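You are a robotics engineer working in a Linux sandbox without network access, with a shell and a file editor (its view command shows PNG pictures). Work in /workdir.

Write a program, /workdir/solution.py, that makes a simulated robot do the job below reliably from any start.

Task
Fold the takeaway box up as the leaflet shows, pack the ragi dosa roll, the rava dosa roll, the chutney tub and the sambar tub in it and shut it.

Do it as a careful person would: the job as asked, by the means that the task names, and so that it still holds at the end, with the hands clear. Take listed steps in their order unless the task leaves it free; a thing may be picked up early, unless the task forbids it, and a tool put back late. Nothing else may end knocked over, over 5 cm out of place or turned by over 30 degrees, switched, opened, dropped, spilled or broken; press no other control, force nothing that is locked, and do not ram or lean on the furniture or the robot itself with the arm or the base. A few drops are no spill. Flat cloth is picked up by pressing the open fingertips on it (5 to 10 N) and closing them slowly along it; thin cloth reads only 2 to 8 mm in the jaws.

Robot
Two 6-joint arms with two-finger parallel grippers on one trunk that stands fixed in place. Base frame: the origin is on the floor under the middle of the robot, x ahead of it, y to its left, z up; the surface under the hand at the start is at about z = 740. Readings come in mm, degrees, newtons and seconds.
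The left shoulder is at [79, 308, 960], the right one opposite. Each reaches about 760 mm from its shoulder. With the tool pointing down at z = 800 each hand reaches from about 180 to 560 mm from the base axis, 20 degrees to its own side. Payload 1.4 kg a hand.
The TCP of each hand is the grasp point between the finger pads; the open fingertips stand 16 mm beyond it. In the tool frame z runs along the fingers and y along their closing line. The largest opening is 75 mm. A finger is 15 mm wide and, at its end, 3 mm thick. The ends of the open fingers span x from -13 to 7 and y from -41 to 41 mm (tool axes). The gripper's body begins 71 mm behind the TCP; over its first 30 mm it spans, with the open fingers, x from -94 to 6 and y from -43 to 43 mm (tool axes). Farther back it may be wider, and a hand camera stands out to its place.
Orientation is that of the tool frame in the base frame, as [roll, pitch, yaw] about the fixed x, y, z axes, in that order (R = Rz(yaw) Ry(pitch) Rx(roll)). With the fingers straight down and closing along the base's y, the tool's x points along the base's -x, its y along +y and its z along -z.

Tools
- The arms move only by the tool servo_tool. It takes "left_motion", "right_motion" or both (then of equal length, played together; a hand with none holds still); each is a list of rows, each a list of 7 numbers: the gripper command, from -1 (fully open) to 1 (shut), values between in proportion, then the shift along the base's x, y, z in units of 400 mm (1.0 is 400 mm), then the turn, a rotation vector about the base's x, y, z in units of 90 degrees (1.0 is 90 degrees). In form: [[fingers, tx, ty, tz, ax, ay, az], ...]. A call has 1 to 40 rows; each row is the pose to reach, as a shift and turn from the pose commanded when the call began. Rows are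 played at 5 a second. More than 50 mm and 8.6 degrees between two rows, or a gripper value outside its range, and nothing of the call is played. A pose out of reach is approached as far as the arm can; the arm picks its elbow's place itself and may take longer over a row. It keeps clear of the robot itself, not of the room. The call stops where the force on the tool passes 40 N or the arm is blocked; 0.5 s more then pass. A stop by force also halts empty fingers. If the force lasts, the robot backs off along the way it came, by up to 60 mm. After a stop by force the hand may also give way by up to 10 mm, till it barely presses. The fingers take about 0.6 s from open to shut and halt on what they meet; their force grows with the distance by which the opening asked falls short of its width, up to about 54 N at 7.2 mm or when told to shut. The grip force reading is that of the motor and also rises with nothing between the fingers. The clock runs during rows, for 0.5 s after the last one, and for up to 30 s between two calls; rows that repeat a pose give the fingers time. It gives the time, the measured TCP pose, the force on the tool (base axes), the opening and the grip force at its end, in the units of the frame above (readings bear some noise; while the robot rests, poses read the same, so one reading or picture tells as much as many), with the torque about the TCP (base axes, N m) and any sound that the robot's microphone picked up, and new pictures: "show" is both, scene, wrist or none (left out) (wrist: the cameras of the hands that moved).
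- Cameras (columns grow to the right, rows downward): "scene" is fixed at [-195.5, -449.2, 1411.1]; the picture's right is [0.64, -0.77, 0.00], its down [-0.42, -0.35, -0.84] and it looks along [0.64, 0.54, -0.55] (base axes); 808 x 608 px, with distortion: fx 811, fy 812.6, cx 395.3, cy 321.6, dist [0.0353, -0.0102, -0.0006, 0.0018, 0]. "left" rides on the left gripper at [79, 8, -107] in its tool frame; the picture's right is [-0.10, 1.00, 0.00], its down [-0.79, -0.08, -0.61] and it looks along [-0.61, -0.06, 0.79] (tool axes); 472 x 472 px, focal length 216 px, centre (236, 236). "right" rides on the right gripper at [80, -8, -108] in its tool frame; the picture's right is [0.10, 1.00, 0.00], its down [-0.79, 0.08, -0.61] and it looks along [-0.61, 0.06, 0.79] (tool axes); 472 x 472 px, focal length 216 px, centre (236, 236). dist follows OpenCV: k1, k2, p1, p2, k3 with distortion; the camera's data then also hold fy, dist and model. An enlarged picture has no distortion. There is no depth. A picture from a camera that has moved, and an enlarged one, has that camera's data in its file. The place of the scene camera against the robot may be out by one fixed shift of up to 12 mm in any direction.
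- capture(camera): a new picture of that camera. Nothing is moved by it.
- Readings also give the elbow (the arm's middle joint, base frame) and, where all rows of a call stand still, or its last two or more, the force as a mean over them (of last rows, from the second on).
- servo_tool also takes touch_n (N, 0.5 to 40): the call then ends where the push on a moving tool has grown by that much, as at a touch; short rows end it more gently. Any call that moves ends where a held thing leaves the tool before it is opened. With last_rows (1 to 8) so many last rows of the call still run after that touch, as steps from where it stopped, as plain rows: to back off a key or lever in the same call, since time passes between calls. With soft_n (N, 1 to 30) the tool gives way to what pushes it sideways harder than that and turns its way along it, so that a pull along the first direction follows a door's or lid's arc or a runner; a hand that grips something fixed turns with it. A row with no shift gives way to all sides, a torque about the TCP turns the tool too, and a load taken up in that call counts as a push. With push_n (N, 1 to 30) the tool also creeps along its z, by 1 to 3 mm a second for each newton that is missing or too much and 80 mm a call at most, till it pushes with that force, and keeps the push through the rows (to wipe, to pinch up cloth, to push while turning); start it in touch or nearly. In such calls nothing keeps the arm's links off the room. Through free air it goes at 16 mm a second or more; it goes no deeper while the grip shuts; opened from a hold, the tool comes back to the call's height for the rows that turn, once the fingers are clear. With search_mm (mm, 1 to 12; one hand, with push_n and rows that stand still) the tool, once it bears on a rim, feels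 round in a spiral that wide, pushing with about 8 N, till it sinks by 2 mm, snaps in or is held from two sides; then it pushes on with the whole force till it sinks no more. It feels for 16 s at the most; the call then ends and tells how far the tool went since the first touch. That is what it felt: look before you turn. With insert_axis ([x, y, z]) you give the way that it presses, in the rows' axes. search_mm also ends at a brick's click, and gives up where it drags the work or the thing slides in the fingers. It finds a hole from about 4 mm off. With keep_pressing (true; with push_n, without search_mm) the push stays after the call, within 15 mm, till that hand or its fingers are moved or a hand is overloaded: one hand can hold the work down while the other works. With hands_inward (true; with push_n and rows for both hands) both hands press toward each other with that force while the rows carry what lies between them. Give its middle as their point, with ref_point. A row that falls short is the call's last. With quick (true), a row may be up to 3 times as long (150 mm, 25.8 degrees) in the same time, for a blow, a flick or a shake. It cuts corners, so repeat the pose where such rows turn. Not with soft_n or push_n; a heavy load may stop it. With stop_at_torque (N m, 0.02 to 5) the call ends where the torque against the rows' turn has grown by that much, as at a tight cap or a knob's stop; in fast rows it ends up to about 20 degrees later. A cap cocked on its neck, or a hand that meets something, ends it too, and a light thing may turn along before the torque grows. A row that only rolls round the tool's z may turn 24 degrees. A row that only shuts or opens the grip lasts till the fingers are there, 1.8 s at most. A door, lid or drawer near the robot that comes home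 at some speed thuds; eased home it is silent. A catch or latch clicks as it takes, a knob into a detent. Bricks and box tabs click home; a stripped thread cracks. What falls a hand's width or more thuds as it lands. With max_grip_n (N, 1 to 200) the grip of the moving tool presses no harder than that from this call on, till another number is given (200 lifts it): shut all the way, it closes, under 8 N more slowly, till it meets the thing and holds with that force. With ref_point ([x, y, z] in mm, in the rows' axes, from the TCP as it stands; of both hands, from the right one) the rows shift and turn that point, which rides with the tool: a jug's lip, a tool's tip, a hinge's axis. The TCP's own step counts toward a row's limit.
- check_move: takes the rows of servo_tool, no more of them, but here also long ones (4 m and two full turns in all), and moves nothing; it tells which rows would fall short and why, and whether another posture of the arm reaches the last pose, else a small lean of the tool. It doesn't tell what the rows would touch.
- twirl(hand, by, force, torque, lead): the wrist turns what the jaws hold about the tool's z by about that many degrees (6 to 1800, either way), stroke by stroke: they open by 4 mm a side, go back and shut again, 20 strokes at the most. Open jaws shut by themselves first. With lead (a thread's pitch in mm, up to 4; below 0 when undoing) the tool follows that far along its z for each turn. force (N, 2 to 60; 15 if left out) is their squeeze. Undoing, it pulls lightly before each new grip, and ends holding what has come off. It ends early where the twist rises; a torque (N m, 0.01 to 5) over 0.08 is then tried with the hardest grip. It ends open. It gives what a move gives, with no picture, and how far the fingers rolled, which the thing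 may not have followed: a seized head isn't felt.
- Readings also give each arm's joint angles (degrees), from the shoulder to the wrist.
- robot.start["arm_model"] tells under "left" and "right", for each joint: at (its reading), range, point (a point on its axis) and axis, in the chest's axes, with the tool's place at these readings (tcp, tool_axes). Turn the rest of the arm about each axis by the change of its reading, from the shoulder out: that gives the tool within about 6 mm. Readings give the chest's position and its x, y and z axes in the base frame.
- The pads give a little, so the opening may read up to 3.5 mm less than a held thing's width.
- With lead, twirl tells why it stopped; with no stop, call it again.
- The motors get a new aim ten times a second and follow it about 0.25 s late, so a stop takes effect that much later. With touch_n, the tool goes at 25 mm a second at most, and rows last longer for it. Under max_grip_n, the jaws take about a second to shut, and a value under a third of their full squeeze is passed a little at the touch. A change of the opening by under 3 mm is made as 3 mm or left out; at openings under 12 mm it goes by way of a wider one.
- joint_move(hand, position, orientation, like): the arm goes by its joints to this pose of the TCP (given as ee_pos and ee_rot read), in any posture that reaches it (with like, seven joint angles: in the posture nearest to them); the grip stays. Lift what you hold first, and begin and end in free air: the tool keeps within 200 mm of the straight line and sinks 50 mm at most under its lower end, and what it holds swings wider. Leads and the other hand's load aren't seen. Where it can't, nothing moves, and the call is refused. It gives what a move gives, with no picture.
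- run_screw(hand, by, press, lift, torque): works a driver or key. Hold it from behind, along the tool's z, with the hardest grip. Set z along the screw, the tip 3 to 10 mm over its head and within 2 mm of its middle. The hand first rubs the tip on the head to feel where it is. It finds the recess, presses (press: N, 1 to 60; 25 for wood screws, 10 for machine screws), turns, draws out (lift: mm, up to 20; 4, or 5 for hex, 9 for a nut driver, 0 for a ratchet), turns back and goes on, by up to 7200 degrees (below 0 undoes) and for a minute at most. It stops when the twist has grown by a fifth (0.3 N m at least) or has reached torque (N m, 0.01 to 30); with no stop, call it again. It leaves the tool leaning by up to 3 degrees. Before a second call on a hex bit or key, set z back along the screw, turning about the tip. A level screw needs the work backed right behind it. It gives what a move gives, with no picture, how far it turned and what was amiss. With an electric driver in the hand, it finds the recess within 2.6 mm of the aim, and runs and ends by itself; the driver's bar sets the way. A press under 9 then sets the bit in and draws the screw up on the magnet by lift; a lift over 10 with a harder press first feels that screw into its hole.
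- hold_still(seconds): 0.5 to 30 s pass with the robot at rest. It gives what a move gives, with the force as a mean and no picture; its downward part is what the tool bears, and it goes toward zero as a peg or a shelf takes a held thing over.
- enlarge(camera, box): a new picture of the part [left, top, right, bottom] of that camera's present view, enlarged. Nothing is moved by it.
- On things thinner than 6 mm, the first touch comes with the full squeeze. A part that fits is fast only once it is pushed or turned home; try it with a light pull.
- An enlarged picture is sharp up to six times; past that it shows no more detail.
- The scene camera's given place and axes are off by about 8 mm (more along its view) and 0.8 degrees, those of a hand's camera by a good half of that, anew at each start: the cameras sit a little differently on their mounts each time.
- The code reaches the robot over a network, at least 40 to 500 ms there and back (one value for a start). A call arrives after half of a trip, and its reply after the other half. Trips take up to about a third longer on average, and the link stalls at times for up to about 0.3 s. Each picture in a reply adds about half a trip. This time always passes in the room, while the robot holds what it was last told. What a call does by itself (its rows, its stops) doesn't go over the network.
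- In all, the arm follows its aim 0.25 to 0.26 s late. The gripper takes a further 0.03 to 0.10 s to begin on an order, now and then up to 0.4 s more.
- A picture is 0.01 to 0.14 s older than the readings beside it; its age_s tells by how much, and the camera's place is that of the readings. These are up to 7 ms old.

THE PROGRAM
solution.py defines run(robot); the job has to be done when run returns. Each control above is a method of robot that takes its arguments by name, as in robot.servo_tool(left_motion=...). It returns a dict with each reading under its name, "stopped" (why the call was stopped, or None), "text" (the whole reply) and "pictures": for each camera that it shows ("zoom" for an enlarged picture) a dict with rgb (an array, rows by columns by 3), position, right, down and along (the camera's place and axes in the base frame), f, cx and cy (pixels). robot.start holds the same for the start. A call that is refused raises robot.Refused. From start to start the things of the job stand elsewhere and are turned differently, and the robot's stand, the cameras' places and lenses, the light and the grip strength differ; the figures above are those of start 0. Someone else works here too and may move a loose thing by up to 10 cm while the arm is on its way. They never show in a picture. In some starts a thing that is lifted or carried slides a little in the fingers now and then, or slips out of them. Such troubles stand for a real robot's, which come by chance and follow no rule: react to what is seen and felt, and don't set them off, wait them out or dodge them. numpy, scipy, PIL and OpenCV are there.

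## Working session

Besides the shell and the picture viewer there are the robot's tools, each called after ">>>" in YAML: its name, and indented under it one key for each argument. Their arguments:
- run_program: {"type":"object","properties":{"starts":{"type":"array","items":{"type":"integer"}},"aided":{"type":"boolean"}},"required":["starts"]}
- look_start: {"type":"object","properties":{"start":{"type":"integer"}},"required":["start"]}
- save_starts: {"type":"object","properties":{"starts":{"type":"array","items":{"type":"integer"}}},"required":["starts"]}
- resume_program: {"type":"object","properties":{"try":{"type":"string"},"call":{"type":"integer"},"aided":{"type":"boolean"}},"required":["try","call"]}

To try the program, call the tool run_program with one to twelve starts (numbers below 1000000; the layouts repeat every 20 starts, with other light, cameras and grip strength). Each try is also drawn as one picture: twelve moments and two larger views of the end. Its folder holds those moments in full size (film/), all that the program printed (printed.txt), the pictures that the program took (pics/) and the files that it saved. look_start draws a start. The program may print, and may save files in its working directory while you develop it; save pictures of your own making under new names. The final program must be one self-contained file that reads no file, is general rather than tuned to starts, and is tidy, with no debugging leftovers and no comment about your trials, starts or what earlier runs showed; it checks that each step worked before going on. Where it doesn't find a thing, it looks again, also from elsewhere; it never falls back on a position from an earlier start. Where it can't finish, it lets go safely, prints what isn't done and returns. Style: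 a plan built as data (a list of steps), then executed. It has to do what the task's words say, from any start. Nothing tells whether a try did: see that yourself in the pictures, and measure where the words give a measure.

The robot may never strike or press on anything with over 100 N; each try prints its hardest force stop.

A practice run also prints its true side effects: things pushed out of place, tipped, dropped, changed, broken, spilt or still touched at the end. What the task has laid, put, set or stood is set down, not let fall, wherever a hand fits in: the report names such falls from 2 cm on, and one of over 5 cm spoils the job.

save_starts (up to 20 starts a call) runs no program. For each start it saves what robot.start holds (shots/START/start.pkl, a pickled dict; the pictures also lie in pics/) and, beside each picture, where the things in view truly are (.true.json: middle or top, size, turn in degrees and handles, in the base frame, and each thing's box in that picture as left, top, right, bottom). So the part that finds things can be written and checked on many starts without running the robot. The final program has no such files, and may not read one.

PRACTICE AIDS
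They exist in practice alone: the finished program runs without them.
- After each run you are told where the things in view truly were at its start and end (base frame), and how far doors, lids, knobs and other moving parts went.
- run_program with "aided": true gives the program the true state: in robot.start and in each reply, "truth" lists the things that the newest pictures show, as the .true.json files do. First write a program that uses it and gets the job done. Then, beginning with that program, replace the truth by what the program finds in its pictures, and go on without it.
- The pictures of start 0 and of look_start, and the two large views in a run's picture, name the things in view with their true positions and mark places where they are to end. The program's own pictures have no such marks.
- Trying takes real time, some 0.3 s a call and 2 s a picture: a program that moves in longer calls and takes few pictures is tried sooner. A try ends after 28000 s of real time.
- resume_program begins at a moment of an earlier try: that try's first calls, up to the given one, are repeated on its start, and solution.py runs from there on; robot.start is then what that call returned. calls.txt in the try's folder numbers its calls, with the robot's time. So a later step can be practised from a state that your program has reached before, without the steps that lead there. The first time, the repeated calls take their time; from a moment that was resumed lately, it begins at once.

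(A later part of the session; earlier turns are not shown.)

```bash
cd /workdir && sed -n 330,807p s/f_ops.py
```

```text
            if min(margin, hold.margin, grip.margin) > self.margin:
                self.margin, self.lane, self.u = min(margin, hold.margin, grip.margin), lane, u
                self.hold, self.grip = hold, grip

    def get_under(self):
        """Slip the finger under the front, and tell how far; if that lies flat, the other hand lifts the box for it."""
        cell, lane, grip = self.cell, self.lane, self.grip
        front = np.vstack([cell.box.on(name, PANEL_POINTS[name]) for name in FRONT_CREASES]) - lane.crease
        end = front[np.argmin(front @ lane.inward)]
        entry, flat = min(end @ lane.inward, -104) + 14 + 4 * cell.retries, end[2] < 18
        lane.feel_table(-135, 50, 0)
        lane.put(-135, 7, 50, 0)
        if flat:
            grip.take()
            tipped = turn(cell.box.U, -2.5) @ grip.R
            cell.arms.go(grip.hand, (grip.tip + UP * 38, tipped), step=10, rest=1)
            lane.put(entry, 7, 50, 0, step=15)
            cell.arms.go(grip.hand, (grip.tip + UP * 9, tipped), step=8)
            grip.let_go()
        before = cell.box
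        self.hold.down(sure=SURE / 2 if flat else SURE)  # the box may be propped up on the finger
        shift, spin = before.change_to(cell.box)
        lane.crease, lane.inward = spin @ lane.crease + shift, spin @ lane.inward
        if not flat:
            lane.put(entry, 7, 50, 0, step=15)
        return entry

    def raise_wall(self, entry):
        lane = self.lane
        lane.hold = self.hold
        for x, z, lean in [(entry + 5, 17, 50)] + [row for row in self.RAISING if row[0] > entry + 9]:
            lane.track(x, z, lean, 0, (2, -2), (9, 6))
            if lane.felt()[0] > 12.5:
                lane.put(*lane.where(), lean, 0)
                raise Trouble("the finger jams against the front")
        lane.hold = None

    def run(self):
        cell, lane = self.cell, self.lane
        cell.travel(lane.hand, *lane.pose(-135, 60, 50, 0), 0)
        cell.confirm(lane.hand)
        lane.crease, lane.inward = cell.box.at(self.u, -END_V), cell.box.V
        self.raise_wall(self.get_under())
        for x, z, lean, width in self.ROLLING:
            lane.track(x, z, lean, width, (0, -9), (4, 1), finger=1)
        for z, lean, width in ((22, 14, 36), (22, 4, 31), (17, 0, 30), (13, 0, 30), (13, 0, 30)):
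            lane.track(-3, z, lean, width, (5, -22), (7, -4), rest=1)
        for width in (22, 14, 0, 0):
            lane.put(-2, max(lane.where()[1], 13), 0, width, (4, -3), rest=2)
        if cell.arms.width(lane.hand) > 12:
            raise Trouble("the inner wall does not go down")
        x, z = lane.where() + [cell.arms.width(lane.hand) / 2, 0]
        for sunk, squeeze in enumerate((28, 20, 14, 10)):
            if cell.arms.clicks < 2:
                lane.put(x, z - sunk, 0, 0, (0, -19), rest=2, max_grip_n=squeeze)
        lane.put(x, z, 0, 0)
        lane.put(x - 11, 13, 0, 22, rest=2, max_grip_n=200)
        lane.put(x - 11, 75, 0, 22, step=20)
        lane.put(x, 75, 0, 0, rest=2)
        lane.put(x, 55, 0, 0)
        for push in (5, 12, 18):
            lane.put(x, max(lane.where()[1], 48), 0, 0, (0, -push), rest=2)
        lane.put(x, 62, 0, 0)
        lane.put(x, 100, 0, 0, step=25)
        note("clicks", cell.arms.clicks, quiet=True)
        if cell.arms.clicks >= 2:
            self.loose = ()
        cell.box = cell.box.folded(dict.fromkeys([*FRONT_CREASES, "left front ear", "right front ear"], 90))
        self.hold.off()


class BackFold:
    """Tilt the tray, set a finger under the lid near its hinge and lower the tray; then push the lid on over."""
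    TILT, REACH = 40, 112
    APPROACH = [(-335, 90, 50), (-265, 100, 60), (-190, 115, 68)]
    RAISING = [(40, 36, 72), (32, 42, 70), (22, 48, 68), (11, 54, 66), (0, 60, 62), (0, 72, 58), (0, 84, 55), (0, 95, 52)]
    CLOSING = [(25, 120, 50), (37, 120, 45), (48, 116, 40), (58, 110, 35), (68, 104, 30), (78, 98, 30)]
    loose = [BACK_CREASES]

    def __init__(self, cell, box, name):
        self.cell, self.margin = cell, -100.0
        tree = cell.tree()
        rows = [*self.APPROACH, *(self.raising(*state) for state in self.RAISING), *map(self.closing, self.CLOSING)]
        motion = [self.tilted(box, angle) for angle in (0, self.TILT / 2, self.TILT)]
        for hand, u, camera in itertools.product(HANDS, (0, -25, 25), (1, -1)):
            lane = Lane(cell, hand, box.at(u, END_V), -box.V, camera)
            work, margin = lane.judge([(*row, 0, 3, 0) for row in rows], tree)
            margin = min(margin, 30 - abs(u) / 4)
            if margin <= max(self.margin, 0):
                continue
            grip = WallGrip(cell, box, [OTHER[hand]], [("front wall", u)], motion, work[:len(rows) - 3])
            if min(margin, grip.margin) > self.margin:
                self.margin, self.lane, self.grip, self.u = min(margin, grip.margin), lane, grip, u

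    @staticmethod
    def tilted(box, angle):
        spin, pivot = turn(box.U, angle), box.at(0, -END_V)
        return spin, pivot - spin @ pivot

    def raising(self, tilt, rise, lean):
        return (2 * END_V * (1 - cos(tilt)) - self.REACH * cos(rise) - 4, 2 * END_V * sin(tilt) + self.REACH * sin(rise), lean)

    @staticmethod
    def closing(state):
        angle, along, lean = state
        return along * sin(angle) - 2, 56 + along * cos(angle), lean

    def run(self):
        cell, arms, lane, grip = self.cell, self.cell.arms, self.lane, self.grip
        grip.take()
        box = cell.box
        lane.crease, lane.inward = box.at(self.u, END_V), -box.V
        cell.travel(lane.hand, *lane.pose(*self.APPROACH[0], 0), 0)

        def holder(tilt, push=0 * UP, at=None):
            spin, shift = self.tilted(box, tilt)
            return pushing(grip.hand, spin @ grip.tip + shift, spin @ grip.R, push, at)

        def push(x, z, lean, tilt, rise, newtons):
            force = newtons * mix(UP, lane.inward, rise)
            arms.move({lane.hand: [pushing(lane.hand, *lane.pose(x, z, lean, 0), force)],
                       grip.hand: [holder(tilt, -force, lane.point(x, z))]}, step=20)
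            trace(lane, -1)

        arms.go(grip.hand, *(holder(tilt) for tilt in np.linspace(0, self.TILT, 9)), step=20)
        lane.stroke([(*row, 0, 0, 0) for row in self.APPROACH[1:]], step=30)
        for i, (tilt, rise, lean) in enumerate(self.RAISING):
            push(*self.raising(tilt, rise, lean), tilt, rise, min(2 * i, 4))
        for state in self.CLOSING[:2]:
            push(*self.closing(state), 0, 90 + state[0], 3)
        arms.go(grip.hand, (grip.tip, grip.R))
        arms.go(grip.hand, (None, None, 44), rest=2)
        away = grip.tip + UP * 42
        arms.go(grip.hand, (away - box.V * 12,), (away - box.V * 70,), step=15)
        for state in self.CLOSING[2:]:
            lane.put(*self.closing(state), 0, (1, -3), step=15)
        lane.stroke([(*self.closing(state), 0, 0, -3) for state in self.CLOSING[-2:1:-1]], step=25)
        arms.go(grip.hand, (away - box.V * 12, None, 70), (grip.tip - box.V * 12,), (grip.tip - box.V * 4, None, 0), step=20, rest=3)
        lane.stroke([(x, z, 50, 0, 0, 0) for x, z in ((60, 150), (20, 170), (-30, 175), (-90, 175), (-130, 190))], step=30)
        grip.let_go()
        cell.box = box.folded({"back wall": 43, "lid": 35})


# ----------------------------------------------------------------- packing

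PLACES = {"ragi dosa roll": (55, 4), "rava dosa roll": (10, 4), "chutney tub": (-46, 40), "sambar tub": (-46, -33)}


def misplacement(cell, name):
    """How far a thing is from its place in the box, where it leaves room for the rest, the wings and the flap."""
    if name not in cell.packed:
        return 1000.0
    du, dv, yaw = np.subtract(cell.packed[name], (*PLACES[name], 0))
    return max(abs(du) + 70 * abs(sin(yaw)) * ("roll" in name), 0.7 * abs(dv))


class Pack:
    """Take a roll or a tub and set it down at its place in the box; a roll is to lie along v."""
    loose = ()

    def __init__(self, cell, box, name):
        self.cell, self.name, self.margin, best = cell, name, -100.0, -1e9
        contents = cell.contents(box)
        thing = self.thing = contents.pop(name, None) or cell.things[name]
        self.roll = "roll" in name
        # The jaws never shut on a roll so far as to dent it.
        self.opening, self.closed, self.squeeze = (44 if name in cell.packed else 50, 25.7, 4.5) if self.roll else (72, 0, 9)
        across = thing.yaw + (np.array([0, 180]) if self.roll else np.arange(0, 360, 20))
        placed = box.yaw + (np.array([0, 180]) if self.roll else np.arange(0, 360, 30))
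        leans, cants = (0, 12, -12, 24, -24, 33, -33, 40, -40, 46, -46), (0, 12, -12) if self.roll else (0,)
        across, placed, lean, cant = np.array(list(itertools.product(across, placed, leans, cants))).T

        def axes(closing):
            along = heading(closing + 90)
            return aim(mix(mix(-UP, heading(closing), cant), along, lean), along)

        R0, R1 = axes(across), axes(placed)
        height = np.maximum(overhang(R0) + 3 + 25 * np.abs(sin(cant)), 7)
        offset = times(height, UP) + times(8 * np.tan(np.radians(np.abs(lean))), R0[..., 2] * [1, 1, 0])
        pick = thing.foot + offset
        put = box.at(*PLACES[name], CARD + 1) + np.einsum("nij,nkj,nk->ni", R1, R0, offset)
        tree = cKDTree(np.vstack([cell.clutter(name, "platter"), box.points(without=("base",))]
                                 + [other.points for other in contents.values()]))
        for hand in HANDS:
            margin = 1.5 * inverse(hand, pick, R0)[1] - 12
            for tips, R, width in ((pick, R0, self.opening), (self.stand_off(pick, R0), R0, self.opening),
                                   (pick + UP * 40, R0, self.opening),
                                   *((put + UP * lift, R1, thing.size[0] + 6) for lift in (0, 35, 70))):
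                balls, room = body(hand, tips, R, width)
                floor = (balls[:, :, 2] - RADII)[:, BEHIND > 25].min(axis=1) - cell.level
                margin = np.minimum.reduce([margin, room + 12, 3 * clearance(balls, tree) + 12, 3 * floor])
            score = np.minimum(margin, 24) - 0.15 * np.abs(lean) - 0.4 * np.abs(cant)
            i = np.argmax(score)
            if score[i] > best:
                best, self.margin, self.hand = score[i], margin[i], hand
                self.pick, self.put_axes = (pick[i], R0[i]), R1[i]

    @staticmethod
    def stand_off(tip, R):
        return tip + 30 * (UP - R[..., 2])

    def sight(self, tolerance):
        """Correct the thing's place and the grip by the hand's camera; along a low line of sight that tells little."""
        cell, before, (tip, R), view = self.cell, self.thing, self.pick, self.cell.look(self.hand)
        cell.forget(self.name, before.foot)
        if not cell.spot(self.name, [view], 0.4):
            raise Trouble(f"the {self.name} is not where it was")
        seen = cell.loads()[self.name]
        cell.forget(self.name, seen.foot)
        ray, shift = unit(seen.foot + UP * seen.size[2] - view.eye), seen.foot - before.foot
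        ahead = unit(ray * [1, 1, 0])
        shift -= ahead * np.clip(shift @ ahead, -40, 40) * ramp(-ray[2], sin(58), sin(27))
        askew = self.roll * wrap(2 * (seen.yaw - before.yaw)) / 2
        if norm(shift) > tolerance or abs(askew) > 12:
            raise Trouble(f"the {self.name} is not where it was")
        foot, spin = before.foot + shift, turn(UP, askew)
        tip, R = foot + spin @ (tip - before.foot), spin @ R
        nearer = unit(R[:, 0] * [1, 1, 0]) * np.sign(R[:2, 0] @ (SHOULDER[self.hand] - tip)[:2])
        tips = [tip + nearer * k for k in range(0, 25 if self.roll else 10, 3) if inverse(self.hand, tip + nearer * k, R)[1] > 5]
        if not tips:
            raise Trouble(f"the {self.name} is out of reach")
        self.thing, self.pick = Thing(self.name, *foot[:2], seen.yaw, foot[2]), (tips[0], R)
        return self.pick

    def take(self):
        arms, hand = self.cell.arms, self.hand
        self.cell.travel(hand, self.stand_off(*self.pick), self.pick[1], self.opening)
        for height in (32, 0):
            tip, R = self.sight(10 + height / 2)
            arms.go(hand, (tip + height * (UP - R[:, 2] / 4), R), step=12, rest=1)
        arms.go(hand, (None, None, self.thing.size[0] + 2), rest=2)
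        arms.go(hand, (None, None, self.closed), rest=7, max_grip_n=self.squeeze)
        note("  held %.1f %.1f" % (arms.width(hand), arms.grip(hand)), quiet=True)
        self.load = (self.thing.points[::3] - tip) @ R
        if not self.holding():
            raise Trouble(f"the {self.name} is not in the jaws")

    def holding(self):
        return self.cell.arms.grip(self.hand) > 1 and abs(self.cell.arms.width(self.hand) - self.thing.size[0] + 2) < 9

    def set_down(self, tip, R):
        arms, hand = self.cell.arms, self.hand
        with contextlib.suppress(Trouble):
            arms.go(hand, (tip + UP * 12, R), step=15, carrying=True)
            arms.go(hand, (tip,), step=5, rest=1, carrying=True)
        note("  at %.1f %.1f" % (arms.width(hand), arms.grip(hand)), arms.force(hand, tip), quiet=True)
        arms.go(hand, (None, None, max(arms.width(hand), self.thing.size[0] - 5) + 9), rest=4, max_grip_n=200)
        arms.go(hand, (tip + UP * 70,), step=15)

    def carry(self, tip, R):
        cell = self.cell
        cell.arms.travel(self.hand, tip + UP * 70, R, self.closed, cell.tree(cell.box), cell.level, self.load)
        if not self.holding():
            raise Trouble(f"the {self.name} slipped out of the jaws")

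    def run(self):
        cell, arms, hand, box, R = self.cell, self.cell.arms, self.hand, self.cell.box, self.put_axes
        note("pack", self.name, hand, self.margin, self.pick[1][:, 2], self.pick[0] - self.thing.foot, quiet=True)
        self.take()
        tip = box.at(*PLACES[self.name], CARD + 1) + R @ self.pick[1].T @ (self.pick[0] - self.thing.foot)
        try:
            arms.go(hand, (self.pick[0] + UP * 40,), step=12, carrying=True)
            self.carry(tip, R)
            cell.confirm(hand, held=tip + UP * 70 + self.load @ R.T)
        except Trouble:
            if self.holding():
                self.carry(*self.pick)
                self.set_down(*self.pick)
            else:
                cell.forget(self.name, arms.pose(hand)[0])
            raise
        cell.forget(self.name, box.origin)
        shift, spin = box.change_to(cell.box)
        self.set_down(spin @ tip + shift, spin @ R)


# ---------------------------------------------------------------- shutting

def lid_turn(box):
    return box.angles["back wall"] + box.angles["lid"]


class Clamp:
    """An open hand astride an edge of the lid: one finger on the lid, the other's pad against what hangs from it."""
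    AXES = fan((20, 30, 40, 50, 60, 70), range(0, 360, 15), range(0, 360, 10))[0] * [[1], [-1], [-1]]

    def __init__(self, hand, point, away, way, depths, shares):
        """way: (box, tree, gap, above) all along the work; shares: how much the hand may turn along with the lid."""
        self.hand, self.point, self.away = hand, np.array([*point, 0.0]), np.array([*away, 0.0])
        bearing = [state for state, _, gap, _ in way if gap < 0]
        self.middle, self.margin, best = (lid_turn(bearing[0]) + lid_turn(bearing[-1])) / 2, -100.0, (-1e9, None)
        for self.width, self.share in itertools.product((52, 63, 74), shares):
            self.R = self.AXES
            for state in bearing[0], bearing[-1]:
                R, span = self.axes(state)
                depth = (span + self.pad_end(R, -self.away) - self.pad_end(R, UP))[:, 2] - CARD / 2
                self.R = self.R[(depths[0] < depth) & (span[:, 2] < depths[1]) & (span @ self.away > 0.7 * self.width)
                                & (R[..., 2] @ self.away < -0.25) & (R[:, 2, 2] > 0.25)]
            margin, swept = np.full(len(self.R), 40.0), []
            for state, tree, gap, above in way if len(self.R) else ():
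                balls, room = body(hand, *self.pose(state, gap, above), self.width)
                margin = np.minimum.reduce([margin, room + 4, 3 * clearance(balls, tree, True) + 18])
                swept.append(balls)
            aside = swept and swept[-2][:, -10:-3, 1].mean(axis=1) * np.sign(SHOULDER[hand][1])
            for i in np.argsort(-np.minimum(margin, 24) - 0.03 * np.array(aside))[:1]:
                score = min(margin[i], 24) + 0.03 * aside[i]
                if score > best[0]:
                    best = score, (self.R[i], self.width, self.share, margin[i], np.array(swept)[:, i])
        if best[1]:
            self.R, self.width, self.share, self.margin, self.balls = best[1]

    @staticmethod
    def pad_end(R, way):
        """From the middle of a pad's edge to the end of it that lies foremost in a direction."""
        return times(10 * np.tanh(8 * R[..., 0] @ way) - 3, R[..., 0])

    def axes(self, state):
        """The tool's axes, and the line from the finger on the lid to the other, in the lid's frame."""
        R = turn([1, 0, 0], (self.share - 1) * (lid_turn(state) - self.middle)) @ self.R
        return R, times(self.width * np.sign(R[..., 1] @ self.away), R[..., 1])

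    def pose(self, state, gap, above=0):
        """The pose with one finger so high over the lid and the other so far outside the crease."""
        (R, span), (shift, axes) = self.axes(state), state.frame("lid")
        tip = self.point + gap * self.away - self.pad_end(R, -self.away) - span / 2
        tip[..., 2] = span[..., 2] / 2 - self.pad_end(R, UP)[..., 2] - CARD / 2 - above
        return shift + tip @ axes.T, axes @ R

    def row(self, state, gap, above=0, push=0):
        return (*pushing(self.hand, *self.pose(state, gap, above), state.frame("lid")[1] @ self.away * -push), self.width)

    def swung(self, swing, state, gap, above=0):
        """A row turned by a rotation vector about the finger on the lid."""
        (tip, R), axes = self.pose(state, gap, above), state.frame("lid")[1]
        spin, half = Rotation.from_rotvec(swing, degrees=True).as_matrix(), axes @ self.axes(state)[1] / 2
        return tip - half + spin @ half + self.pad_end(R, axes[:, 2]) - self.pad_end(spin @ R, axes[:, 2]), spin @ R, self.width

    def short(self, arms, state, gap):
        """How far the hand stays outside a pose, and how far back along its fingers."""
        tip, R = self.pose(state, gap)
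        miss = arms.pose(self.hand)[0] - tip
        return miss @ state.frame("lid")[1] @ self.away, -miss @ R[:, 2]


class Lower:
    """Lower the lid with both hands holding the wings in, till the wings are between the sides."""
    SINKING = [(76, 43), (83, 46), (88, 51), (90, 58), (90, 66)]
    SLIDE = 14.0  # how far the lid draws the box along
    SWINGS = np.array(list(itertools.product(range(-40, 41, 10), repeat=3)))
    loose = LID_CREASES

    def __init__(self, cell, box, name):
        self.cell, self.clamps = cell, []
        rising, sinking = self.states(box)
        way = [(rising[-1], 34, 24), (rising[-1], 24, 0), (sinking[0], -7, 0), (sinking[2], -7, 0), (sinking[-1], -7, 0),
               (sinking[-1], 30, 30)]
        way = [(state, cell.tree(state), gap, above) for state, gap, above in way]
        for hand in HANDS:
            side = int(np.sign(box.U[1] * SHOULDER[hand][1])) or 1
            self.clamps.append(Clamp(hand, (side * WING_U, LID_V + 124), (side, 0), way, (23, 40), (0, 0.35)))
            self.margin = min(clamp.margin for clamp in self.clamps)
            if self.margin <= 0:
                return
        _, margin, self.swing, self.first = max((self.lifting(clamp, rising) for clamp in self.clamps), key=lambda way: way[0])
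        self.margin = min(self.margin, margin, max(Shut(cell, sinking[-1], name).margin, 0) + 6,
                          *(arm_gap(self.clamps[0].balls[i], self.clamps[1].balls[i]) + 14 for i in (-4, -3, -2)))

    def lifting(self, clamp, rising):
        """How a hand had best be turned at first to reach behind the lid, which leans away: score, margin, turn, clamp."""
        margin = np.full(len(self.SWINGS), 40.0)
        for share, state, gap, above in [(1, rising[0], 34, 24), *zip((1, 0.75, 0.5), rising, [24] * 3, [8] * 3)]:
            balls, room = body(clamp.hand, *clamp.swung(share * self.SWINGS, state, gap, above))
            margin = np.minimum.reduce([margin, room + 4, 3 * clearance(balls, self.cell.tree(state)) + 18])
        score = np.minimum(margin, 20) - 0.15 * norm(self.SWINGS)
        return score.max(), margin[np.argmax(score)], self.SWINGS[np.argmax(score)], clamp

    def states(self, box):
        """The box on the lid's way up to where the wings are squeezed in, and on its way down from there."""
        first = np.array([box.angles["back wall"], box.angles["lid"]])
        lid = np.clip(first[1] + 9, 40, 50)
        rising = [box.folded({"back wall": a, "lid": b}) for a, b in np.linspace(first, (max(108 - lid, first[0]), lid), 5)]
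        inside = rising[-1].folded({f"{side} lid wing": 100 for side in SIDES.values()})
        return rising, [inside] + [inside.moved(*(box.origin - k * self.SLIDE * box.V)[:2], box.yaw).folded({"back wall": a, "lid": b})
                                   for k, (a, b) in zip(np.linspace(0, 1, len(self.SINKING)), self.SINKING)]

    def run(self):
        cell, arms, first = self.cell, self.cell.arms, self.first
        second = next(clamp for clamp in self.clamps if clamp is not first)
        note("lower", self.margin, first.hand, self.swing, *[(c.hand, c.width, c.share, c.R.round(2).T.tolist()) for c in self.clamps], quiet=True)
        cell.travel(first.hand, *first.swung(self.swing, cell.box, 34, 24))
        cell.confirm(first.hand, "back wall", "lid")
        rising = self.states(cell.box)[0]
        arms.go(first.hand, first.swung(self.swing, cell.box, 34, 20), first.swung(self.swing, cell.box, 24, 10),
                *(first.swung(self.swing * (1 - i / 4), state, 24) for i, state in enumerate(rising)), step=15)
        cell.box = rising[-1]
        cell.travel(second.hand, *second.row(cell.box, 34, 24))
        cell.confirm(second.hand)
        sinking = self.states(rising[0].moved(*cell.box.place))[1]
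        arms.go(second.hand, second.row(cell.box, 24, 8), step=15)
        arms.move({c.hand: [c.row(sinking[0], 20)] for c in self.clamps}, step=7)
        arms.move({c.hand: [c.row(sinking[0], -7, 0, 7)] for c in self.clamps}, rest=1)  # briskly, or the pads creep off
        for state in sinking:
            arms.move({c.hand: [c.row(state, -7, 0, 7)] for c in self.clamps}, step=10, rest=1)
            note("down", true_angles(), TRUTH.get("takeaway box", {}).get("centre"), state.place, *[np.array(c.short(arms, state, -7)) for c in self.clamps], quiet=True)
            if min(c.short(arms, state, -7)[1] for c in self.clamps) > 6:
                break
        arms.move({c.hand: [c.row(state, 8), c.row(state, 22, 12), c.row(state, 30, 30)] for c in self.clamps}, step=10)
        cell.box = state.folded({"back wall": 87, "lid": 60, "left lid wing": 89, "right lid wing": 89})


class Shut:
    """One hand stands behind the box while the other tucks the flap in and presses the lid home."""
    loose = LID_CREASES

    def __init__(self, cell, box, name):
        self.cell, self.margin = cell, -100.0
        way = [(self.sprung(box), 30, 30), (self.state(box, 69, box.angles["lid flap"]), 28, 0), (self.state(box, 69), -12, 0),
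               (self.state(box, 81), -12, 0), (self.state(box, 81), 10, 40)]
        way = [(state, cell.tree(state), gap, above) for state, gap, above in way]
        for u, hand in itertools.product((0, -30, 30), HANDS):
            clamp = Clamp(hand, (u, FLAP_V), (0, 1), way, (20, 28), (1,))
            if clamp.margin > max(self.margin, 0):
                hold = Hold(cell, box, OTHER[hand], [(u, END_V + CARD)], clamp.balls, 12, facing=-box.V)
                if min(clamp.margin, hold.margin) > self.margin:
                    self.margin, self.clamp, self.hold = min(clamp.margin, hold.margin), clamp, hold
            if self.margin >= GOOD:
                break

    @staticmethod
    def state(box, lid, flap=110):
        return box.folded({"back wall": 90, "lid": lid, "lid flap": flap})

    @staticmethod
    def sprung(box):
        """The lid is held down by friction alone, and may spring up this far at a touch."""
        return box.folded({"lid": min(box.angles["lid"], 44)})

    def tuck(self):
        """Bend the flap in and lower it behind the front wall; where it lands on the wall, bend it farther."""
        arms, clamp, box = self.cell.arms, self.clamp, self.cell.box
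        start, high = self.state(box, max(lid_turn(box) - 89, 69)), self.state(box, 69)
        arms.go(clamp.hand, clamp.row(box, 28, 12), clamp.row(start, 28), step=10, rest=1)
        for gap, push in ((-11, 7), (-15, 10), (-19, 13)):
            arms.go(clamp.hand, clamp.row(start, gap / 2, 0, push / 2), clamp.row(high, gap, 0, push), step=6, rest=2)
            for start in [self.state(box, lid) for lid in (73, 77, 79, 81)]:
                note("in", true_angles(), TRUTH.get("takeaway box", {}).get("centre"), np.array(clamp.short(arms, start, gap)), quiet=True)
                arms.go(clamp.hand, clamp.row(start, gap, 0, push), step=6, rest=1)
                if clamp.short(arms, start, gap)[1] > 5:
                    break
            else:
                note("in", true_angles(), TRUTH.get("takeaway box", {}).get("centre"), np.array(clamp.short(arms, start, gap)), quiet=True)
                return arms.go(clamp.hand, clamp.row(start, 0), clamp.row(start, 10, 6), clamp.row(start, 10, 30), step=8)
        raise Trouble("the flap does not go in")

    def run(self):
        cell, arms, clamp, hand = self.cell, self.cell.arms, self.clamp, self.clamp.hand
        note("shut", self.margin, hand, clamp.point, clamp.width, clamp.R.round(2).T.tolist(), self.hold.R[:, 2].round(2).tolist(), quiet=True)
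        self.hold.down()
        sprung = self.sprung(cell.box)
        arms.travel(hand, *clamp.row(sprung, 30, 30), cKDTree(np.vstack([cell.tree(cell.box).data, sprung.points()])), cell.level)
        cell.confirm(hand, "lid", "back wall", "lid flap")
        if lid_turn(cell.box) < 126:
            raise Trouble("the lid has sprung open")
        arms.go(hand, *(clamp.row(cell.box.folded({"lid": lid}), 30, 30)
                        for lid in np.linspace(sprung.angles["lid"], cell.box.angles["lid"], 4)), step=15)
        cell.confirm(hand, "lid", "back wall", "lid flap", sure=0)
        if lid_turn(cell.box) < 171 or cell.box.angles["lid flap"] < 67:
            self.tuck()
        R = clamp.pose(self.state(cell.box, 81), 0)[1]
        cell.box = self.state(cell.box, 90, 90)
        spot = cell.box.on("lid", (clamp.point[0], FLAP_V - 35)) + UP * (CARD / 2 + overhang(R))
        arms.go(hand, (spot + UP * 45, R, 0), rest=3)
        note("off", true_angles(), TRUTH.get("takeaway box", {}).get("centre"), quiet=True)
        arms.go(hand, (spot + UP * 8,), pushing(hand, spot, R, -5 * UP), step=6, rest=2)
        note("home", true_angles(), TRUTH.get("takeaway box", {}).get("centre"), arms.pose(hand)[0] - spot, quiet=True)
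        arms.go(hand, (spot + UP * 5, R), (spot + UP * 60,), step=12)
        self.hold.off()
        note("free", true_angles(), TRUTH.get("takeaway box", {}).get("centre"), quiet=True)
```

```bash
cd /workdir && cat s/a_kin.py s/c_arms.py
```

```text
"""Fold a takeaway box, pack two dosa rolls and two tubs in it, and shut it.

Lengths are in mm, angles in degrees (joint angles in radians), forces in N.
A hand's pose is the point between its fingertips and the tool's axes.
"""
import collections
import contextlib
import itertools
import re

import cv2
import numpy as np
from scipy.spatial import cKDTree
from scipy.spatial.transform import Rotation

# ---------------------------------------------------------------- geometry

UP = np.array([0.0, 0.0, 1.0])


def cos(degrees):
    return np.cos(np.radians(degrees))


def sin(degrees):
    return np.sin(np.radians(degrees))


def wrap(degrees):
    return (degrees + 180) % 360 - 180


def dot(a, b):
    return np.sum(a * b, axis=-1)


def norm(v):
    return np.linalg.norm(v, axis=-1)


def unit(v):
    return np.asarray(v, float) / norm(v)[..., None]


def times(k, v):
    return np.asarray(k)[..., None] * v


def mix(a, b, degrees):
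    """The direction that lies so many degrees from a toward b."""
    return times(cos(degrees), a) + times(sin(degrees), b)


def heading(degrees):
    return mix(np.array([1.0, 0, 0]), np.array([0, 1.0, 0]), degrees)


def turn(axis, degrees):
    return Rotation.from_rotvec(times(np.radians(degrees), unit(axis))).as_matrix()


def aim(z, x):
    """Tool axes with the fingers along z and the camera toward x."""
    z, x = np.broadcast_arrays(unit(z), x)
    x = unit(x - times(dot(x, z), z))
    return np.stack([x, np.cross(z, x), z], axis=-1)


# -------------------------------------------------------------------- arms

HANDS = ("left", "right")
OTHER = {"left": "right", "right": "left"}
SHOULDER = {"left": np.array([60.0, 300, 960]), "right": np.array([60.0, -300, 960])}
OFFSET, UPPER_ARM, FOREARM, WRIST, CRANK = 20.0, 264.0, 252.2, 73.9, np.radians(13.8)
HAND = np.array([44.0, 0, 182.4])
TIP = np.array([0, 0, 16.0])
OPEN = 75.0
LIMITS = np.radians([[-110, 110], [-88, 118], [-90, 170], [-88, 88], [-88, 88], [-118, 118]])
STIFFNESS = np.array([280.0, 300, 280, 17, 15, 10])
FLEX = np.array([0.25, 0.25, 0.25, 0.1, 0.1, 0.1])  # share of a joint's lag by which its link bends unseen
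ZEROS = {hand: np.zeros(6) for hand in HANDS}  # how far each joint stands beyond its reading, as the cameras tell
TRUNK = np.array([[(30, 0, 864), (140, 420, 28)], [(30, 0, 790), (128, 150, 60)]])  # chest and stand: middle, half size
BARRED = {hand: [] for hand in HANDS}  # postures that the robot has declined to take in the present step

# Balls that cover a hand: x, y, distance behind the tips, radius, and the
# radius that the robot's own collision check keeps free.
FINGER_BALLS = np.array([(0, 2, 6, 6, 8), (-3, 3, 18, 9, 10), (-9, 3, 33, 12, 15), (-22, 6, 60, 17, 24),
                         (3, 2, 36, 9, 9), (6, 3, 56, 12, 12), (-8, 8, 72, 15, 15), (-55, 12, 80, 19, 20)], float)
BODY_BALLS = np.array([(-20, 20, 104, 25, 28), (-20, -20, 104, 25, 28), (-68, 20, 104, 26, 28),
                       (-68, -20, 104, 26, 28), (-44, 0, 145, 34, 34), (-44, 0, 185, 40, 42),
                       (80, 0, 123, 25, 26), (45, 0, 143, 12, 12), (15, 0, 160, 12, 12)], float)
JAW_SIDE = np.r_[np.tile([1, -1], len(FINGER_BALLS)), np.zeros(len(BODY_BALLS))]
HAND_BALLS = np.vstack([ball * [1, side, 1, 1, 1] for ball in FINGER_BALLS for side in (1, -1)] + [BODY_BALLS])
# Balls that cover the forearm: how far from the elbow, how far above the line to the wrist, and the same two radii.
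FOREARM_BALLS = np.array([(252, 0, 54, 54), (180, 10, 40, 50), (110, 20, 40, 60), (30, 30, 50, 72), (0, 0, 50, 50)], float)
ARM_RADII = np.vstack([(40, 40), FOREARM_BALLS[:, 2:], [(36, 36)] * 3])  # wrist motor, forearm, upper arm
BEHIND = np.r_[HAND_BALLS[:, 2], [200] * len(ARM_RADII)]
RADII, GUARD_RADII = np.vstack([HAND_BALLS[:, 3:], ARM_RADII]).T


def inverse(hand, tip, R, true=True):
    """Joint readings for these poses (true ones, or as the robot reckons them), and how much reach is left."""
    d = tip - R @ HAND - SHOULDER[hand]
    azimuth = np.arctan2(d[..., 1], d[..., 0])
    out = heading(np.degrees(azimuth))
    side = np.cross(UP, out)
    z, x = R[..., 2], R[..., 0]
    link = unit(z - times(dot(z, side), side))
    d = d - WRIST * link - OFFSET * out
    span = norm(d)
    rise = np.arctan2(d[..., 2], dot(d, out)) + np.arccos(
        np.clip((UPPER_ARM ** 2 + span ** 2 - FOREARM ** 2) / (2 * UPPER_ARM * span), -1, 1))
    fore = np.arctan2(d[..., 2] - UPPER_ARM * np.sin(rise), dot(d, out) - UPPER_ARM * np.cos(rise))
    pitch = (fore - np.arctan2(link[..., 2], dot(link, out)) - CRANK + np.pi) % (2 * np.pi) - np.pi
    x0 = np.cross(side, link)
    q = [azimuth, np.pi / 2 - rise, rise - fore + CRANK, pitch, np.arcsin(np.clip(dot(z, side), -1, 1)),
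         np.arctan2(dot(np.cross(x0, x), z), dot(x0, x))]
    return np.stack(q, axis=-1) - true * ZEROS[hand], UPPER_ARM + FOREARM - span


def forward(hand, q, true=True):
    """Tip, tool axes, and a point on each joint's axis with that axis."""
    q = np.moveaxis(np.degrees(q + true * ZEROS[hand]), -1, 0)
    out = heading(q[0])
    side = np.cross(UP, out)
    fore = 90 - q[1] - q[2] + np.degrees(CRANK)
    link = mix(out, UP, 90 - q[1] - q[2] - q[3])
    shoulder = SHOULDER[hand] + OFFSET * out
    elbow = shoulder + UPPER_ARM * mix(out, UP, 90 - q[1])
    pitch = elbow + FOREARM * mix(out, UP, fore)
    wrist = pitch + WRIST * link
    z, x0 = mix(link, side, q[4]), np.cross(side, link)
    R = aim(z, mix(x0, np.cross(z, x0), q[5]))
    points = np.stack(np.broadcast_arrays(SHOULDER[hand], shoulder, elbow, pitch, wrist, wrist), axis=-2)
    axes = np.stack(np.broadcast_arrays(UP, side, side, side, -x0, z), axis=-2)
    return wrist + R @ HAND, R, points, axes


def levers(hand, q, at):
    """Joint torques (N m) for each newton along x, y and z at a point."""
    _, _, points, axes = forward(hand, q)
    return np.cross(axes, np.asarray(at)[..., None, :] - points) / 1000


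def pushing(hand, tip, R, force, at=None):
    """The pose to command so that the soft arm, held at this pose, pushes with this force."""
    q, _ = inverse(hand, tip, R)
    torque = dot(levers(hand, q, tip if at is None else at), np.asarray(force, float)[..., None, :])
    return forward(hand, q + torque / STIFFNESS * (1 + FLEX))[:2]


def overhang(R, way=-UP):
    """How far the foremost corner of the shut fingers lies beyond their tip, downward or in some other direction."""
    x, y = R[..., 0] @ way, R[..., 1] @ way
    return np.maximum(7 * x, -13 * x) + 3 * np.abs(y)


def body(hand, tip, R, width):
    """Centres of the balls that cover the arm, and its margin to joint ends, reach, trunk and its own shoulder."""
    q, reach = inverse(hand, tip, R)
    _, _, points, axes = forward(hand, q)
    local = HAND_BALLS[:, :3] * [1, 1, -1] + times(times(np.asarray(width) / 2, JAW_SIDE), np.array([0, 1, 0]))
    on_hand = np.asarray(tip)[..., None, :] + local @ np.swapaxes(R, -1, -2)
    shoulder, elbow, pitch = (points[..., joint, :] for joint in (1, 2, 3))
    along = unit(pitch - elbow)
    on_arm = [points[..., 4, :] + 66 * axes[..., 4, :],
              *(elbow + far * along + high * np.cross(along, axes[..., 2, :]) for far, high in FOREARM_BALLS[:, :2]),
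              *(shoulder + (elbow - shoulder) * k for k in (0.85, 0.68, 0.5))]
    balls = np.concatenate([on_hand, np.stack(on_arm, axis=-2)], axis=-2)
    margins = [reach, 2 * np.degrees(np.minimum(q - LIMITS[:, 0], LIMITS[:, 1] - q)).min(axis=-1),
               (norm(on_hand - shoulder[..., None, :]) - HAND_BALLS[:, 4]).min(axis=-1) - 50]
    margins += [(norm(np.maximum(np.abs(balls - middle) - half, 0)) - GUARD_RADII).min(axis=-1) - 15 for middle, half in TRUNK]
    margins += [np.degrees(norm(q - barred)) - 8 for barred in BARRED[hand]]
    return balls, np.minimum.reduce(margins)


def arm_gap(balls, others):
    """Room between one arm in each of its poses and the other in the worst of its poses."""
    flat, gaps = balls.reshape(-1, 3), np.inf
    for other in others.reshape(-1, len(RADII), 3):
        squares = dot(flat, flat) + dot(other, other)[:, None] - 2 * other @ flat.T
        gaps = np.minimum(gaps, (np.sqrt(np.abs(squares)) - GUARD_RADII[:, None]).min(axis=0))
    return (gaps.reshape(balls.shape[:-1]) - GUARD_RADII).min(axis=-1) - 12


def clearance(balls, tree, skip_fingertips=False):
    """Room between an arm and a cloud of points."""
    room = np.full(balls.shape[:-2], 45.0)
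    for part in (RADII < 20) & (BEHIND > 25 * skip_fingertips), (RADII >= 20) & (RADII < 30), RADII >= 30:
        distances = tree.query(balls[..., part, :], distance_upper_bound=RADII[part].max() + 45)[0]
        room = np.minimum(room, (distances - RADII[part]).min(axis=-1))
    return room

# ------------------------------------------------------------------ motion

ROW_MM, ROW_DEGREES, ROWS_A_CALL = 44.0, 7.5, 22
PARKED = {hand: (np.array([290.0, 400 * s, 900]), aim(-UP, heading(180))) for hand, s in zip(HANDS, (1, -1))}


class Trouble(Exception):
    """A step did not go as planned."""


def angle_between(R0, R1):
    return np.degrees(np.arccos(np.clip((np.sum(R0 * R1, axis=(-1, -2)) - 1) / 2, -1, 1)))


class Arms:
    """Moves the hands and tells where they are and what they feel."""

    def __init__(self, robot):
        self.robot, self.reading = robot, robot.start
        self.command = {hand: self.joints(hand) for hand in HANDS}
        self.bias = {hand: np.zeros(3) for hand in HANDS}  # what a hand's camera last saw of its place's error
        self.jaws = {hand: self.width(hand) for hand in HANDS}
        self.clicks = 0

    def joints(self, hand):
        R = Rotation.from_euler("xyz", self.reading[hand + "_ee_rot"], degrees=True).as_matrix()
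        return inverse(hand, self.reading[hand + "_ee_pos"] + R @ TIP, R, true=False)[0]

    def sent(self, hand):
        tip, R = forward(hand, self.command[hand])[:2]
        return tip + self.bias[hand], R

    def width(self, hand):
        return float(np.clip(self.reading[hand + "_width"], 0, OPEN))

    def grip(self, hand):
        return self.reading[hand + "_finger_force"]

    def pose(self, hand):
        q = self.joints(hand)
        tip, R = forward(hand, q - FLEX * (self.command[hand] - q))[:2]
        return tip + self.bias[hand], R

    def force(self, hand, at):
        """The force with which a hand pushes at a point, from how far its joints lag."""
        q, weight = self.joints(hand), np.array([1, 1, 1, 5, 5, 5])
        torque = (self.command[hand] - q) * STIFFNESS
        return np.linalg.lstsq(levers(hand, q, at) * weight[:, None], torque * weight, rcond=None)[0]

    def balls(self, hand):
        return body(hand, *self.sent(hand), self.jaws[hand])[0]

    def move(self, paths, step=ROW_MM, rest=0, carrying=False, **options):
        """Play each hand's list of (tip, axes, opening) together; what is left out stays as it is."""
        rows = {hand: [] for hand in paths}
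        last = {hand: (*self.sent(hand), self.jaws[hand]) for hand in paths}
        for i in range(max(map(len, paths.values()))):
            goals = {hand: tuple(old if new is None else new for old, new in
                                 itertools.zip_longest(last[hand], path[min(i, len(path) - 1)]))
                     for hand, path in paths.items()}
            count = int(max(max(norm(goals[hand][0] - last[hand][0]) / step,
                                angle_between(goals[hand][1], last[hand][1]) / ROW_DEGREES) for hand in paths)) + 1
            for hand, (tip, R, width) in goals.items():
                tip0, R0, _ = last[hand]
                swing = Rotation.from_matrix(R @ R0.T).as_rotvec()
                rows[hand] += [(tip0 + (tip - tip0) * k, Rotation.from_rotvec(swing * k).as_matrix() @ R0, width)
                               for k in np.arange(1, count + 1) / count]
            last = goals
        rows = {hand: way + way[-1:] * rest for hand, way in rows.items()}
        for first in range(0, len(next(iter(rows.values()))), ROWS_A_CALL):
            self.play({hand: way[first:first + ROWS_A_CALL] for hand, way in rows.items()}, step, carrying, options)

    def play(self, rows, step, carrying, options):
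        motions, postures = {}, {}
        for hand, way in rows.items():
            tips, R, widths = map(np.array, zip(*way))
            q = np.vstack([self.command[hand], inverse(hand, tips - self.bias[hand], R)[0]])
            tips, R = forward(hand, q, true=False)[:2]
            shifts, turns = tips - tips[0] - (R - R[0]) @ TIP, Rotation.from_matrix(R @ R[0].T).as_rotvec()
            motions[hand + "_motion"] = np.c_[1 - 2 * widths / OPEN, shifts[1:] / 400, turns[1:] / (np.pi / 2)].tolist()
            postures[hand] = q
        try:
            self.reading = self.robot.servo_tool(**motions, **options)
        except self.robot.Refused as refusal:
            raise Trouble(f"a move was refused: {refusal}")
        self.clicks += str(self.reading.get("heard")).count("click")
        stopped = self.reading["stopped"]
        short = re.findall(r"(left|right) hand out of reach\D*(\d+)", self.reading["text"])
        for hand, row in short:
            BARRED[hand].append(postures[hand][int(row)])
        for hand, way in rows.items():
            self.command[hand] = self.joints(hand) if stopped or hand in dict(short) else postures[hand][-1]
            self.jaws[hand] = way[-1][2]
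        if stopped and "left the tool" in stopped and not carrying:
            row = int(re.search(r"row (\d+)", stopped).group(1))
            self.move({hand: way[min(row, len(way)) - 1:] for hand, way in rows.items()}, step, 0, carrying, **options)
        elif stopped or short:
            raise Trouble(stopped or f"the {short[0][0]} hand fell short")

    def go(self, hand, *path, **options):
        self.move({hand: path}, **options)

    def travel(self, hand, tip, R, width, tree, level, load=None):
        """Go through free air, round whatever is in the way; load: points on a held thing, in the tool's axes."""
        carrying = load is not None
        if not carrying:
            self.command[hand] = self.joints(hand)
        self.bias[hand] = np.zeros(3)
        wide = max(width, self.width(hand))
        other = self.balls(OTHER[hand])

        def room(q):
            tips, axes = forward(hand, q)[:2]
            balls, margin = body(hand, tips, axes, wide)
            free = np.minimum(clearance(balls, tree), (balls[..., 2] - RADII).min(axis=-1) - level)
            if carrying:
                held = tips[:, None] + load @ np.swapaxes(axes, 1, 2)
                free = np.minimum(free, np.minimum(tree.query(held)[0] - 4, held[..., 2] - level).min(axis=-1))
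            return np.stack([margin * 4, arm_gap(balls, other) * 2, free], axis=-1)

        def line(stops, count):
            return np.concatenate([np.linspace(a, b, count) for a, b in zip(stops, stops[1:])])

        start, goal = self.command[hand], inverse(hand, tip, R)[0]
        needed = np.minimum(room(np.array([start, goal])).min(axis=0) - 2, 15)
        random = np.random.default_rng(0)
        routes = [[start, goal]]
        for spread_ in (0.1, 0.2, 0.35, 0.6):
            for shares in [(0.5,), (0.25,), (0.75,), (0.2, 0.8)] * 15:
                detour = random.normal(0, spread_, 6) + spread_ * np.array([0, -0.7, -0.4, 0, 0, 0])
                routes.append([start, *(start + (goal - start) * k + detour for k in shares), goal])
        route = next((r for r in routes if (room(line(r, 25)) >= needed).all()), None)
        if route is None:
            raise Trouble(f"the {hand} hand has no free way")
        tips, axes = forward(hand, line(route, 150))[:2]
        rows = np.cumsum(np.maximum(norm(np.diff(tips, axis=0)) / ROW_MM,
                                    angle_between(axes[1:], axes[:-1]) / ROW_DEGREES)) * 1.15
        picks = np.searchsorted(rows, np.arange(1, rows[-1]))
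        self.go(hand, *((tips[i], axes[i], width) for i in picks), (tip, R, width), carrying=carrying)
```

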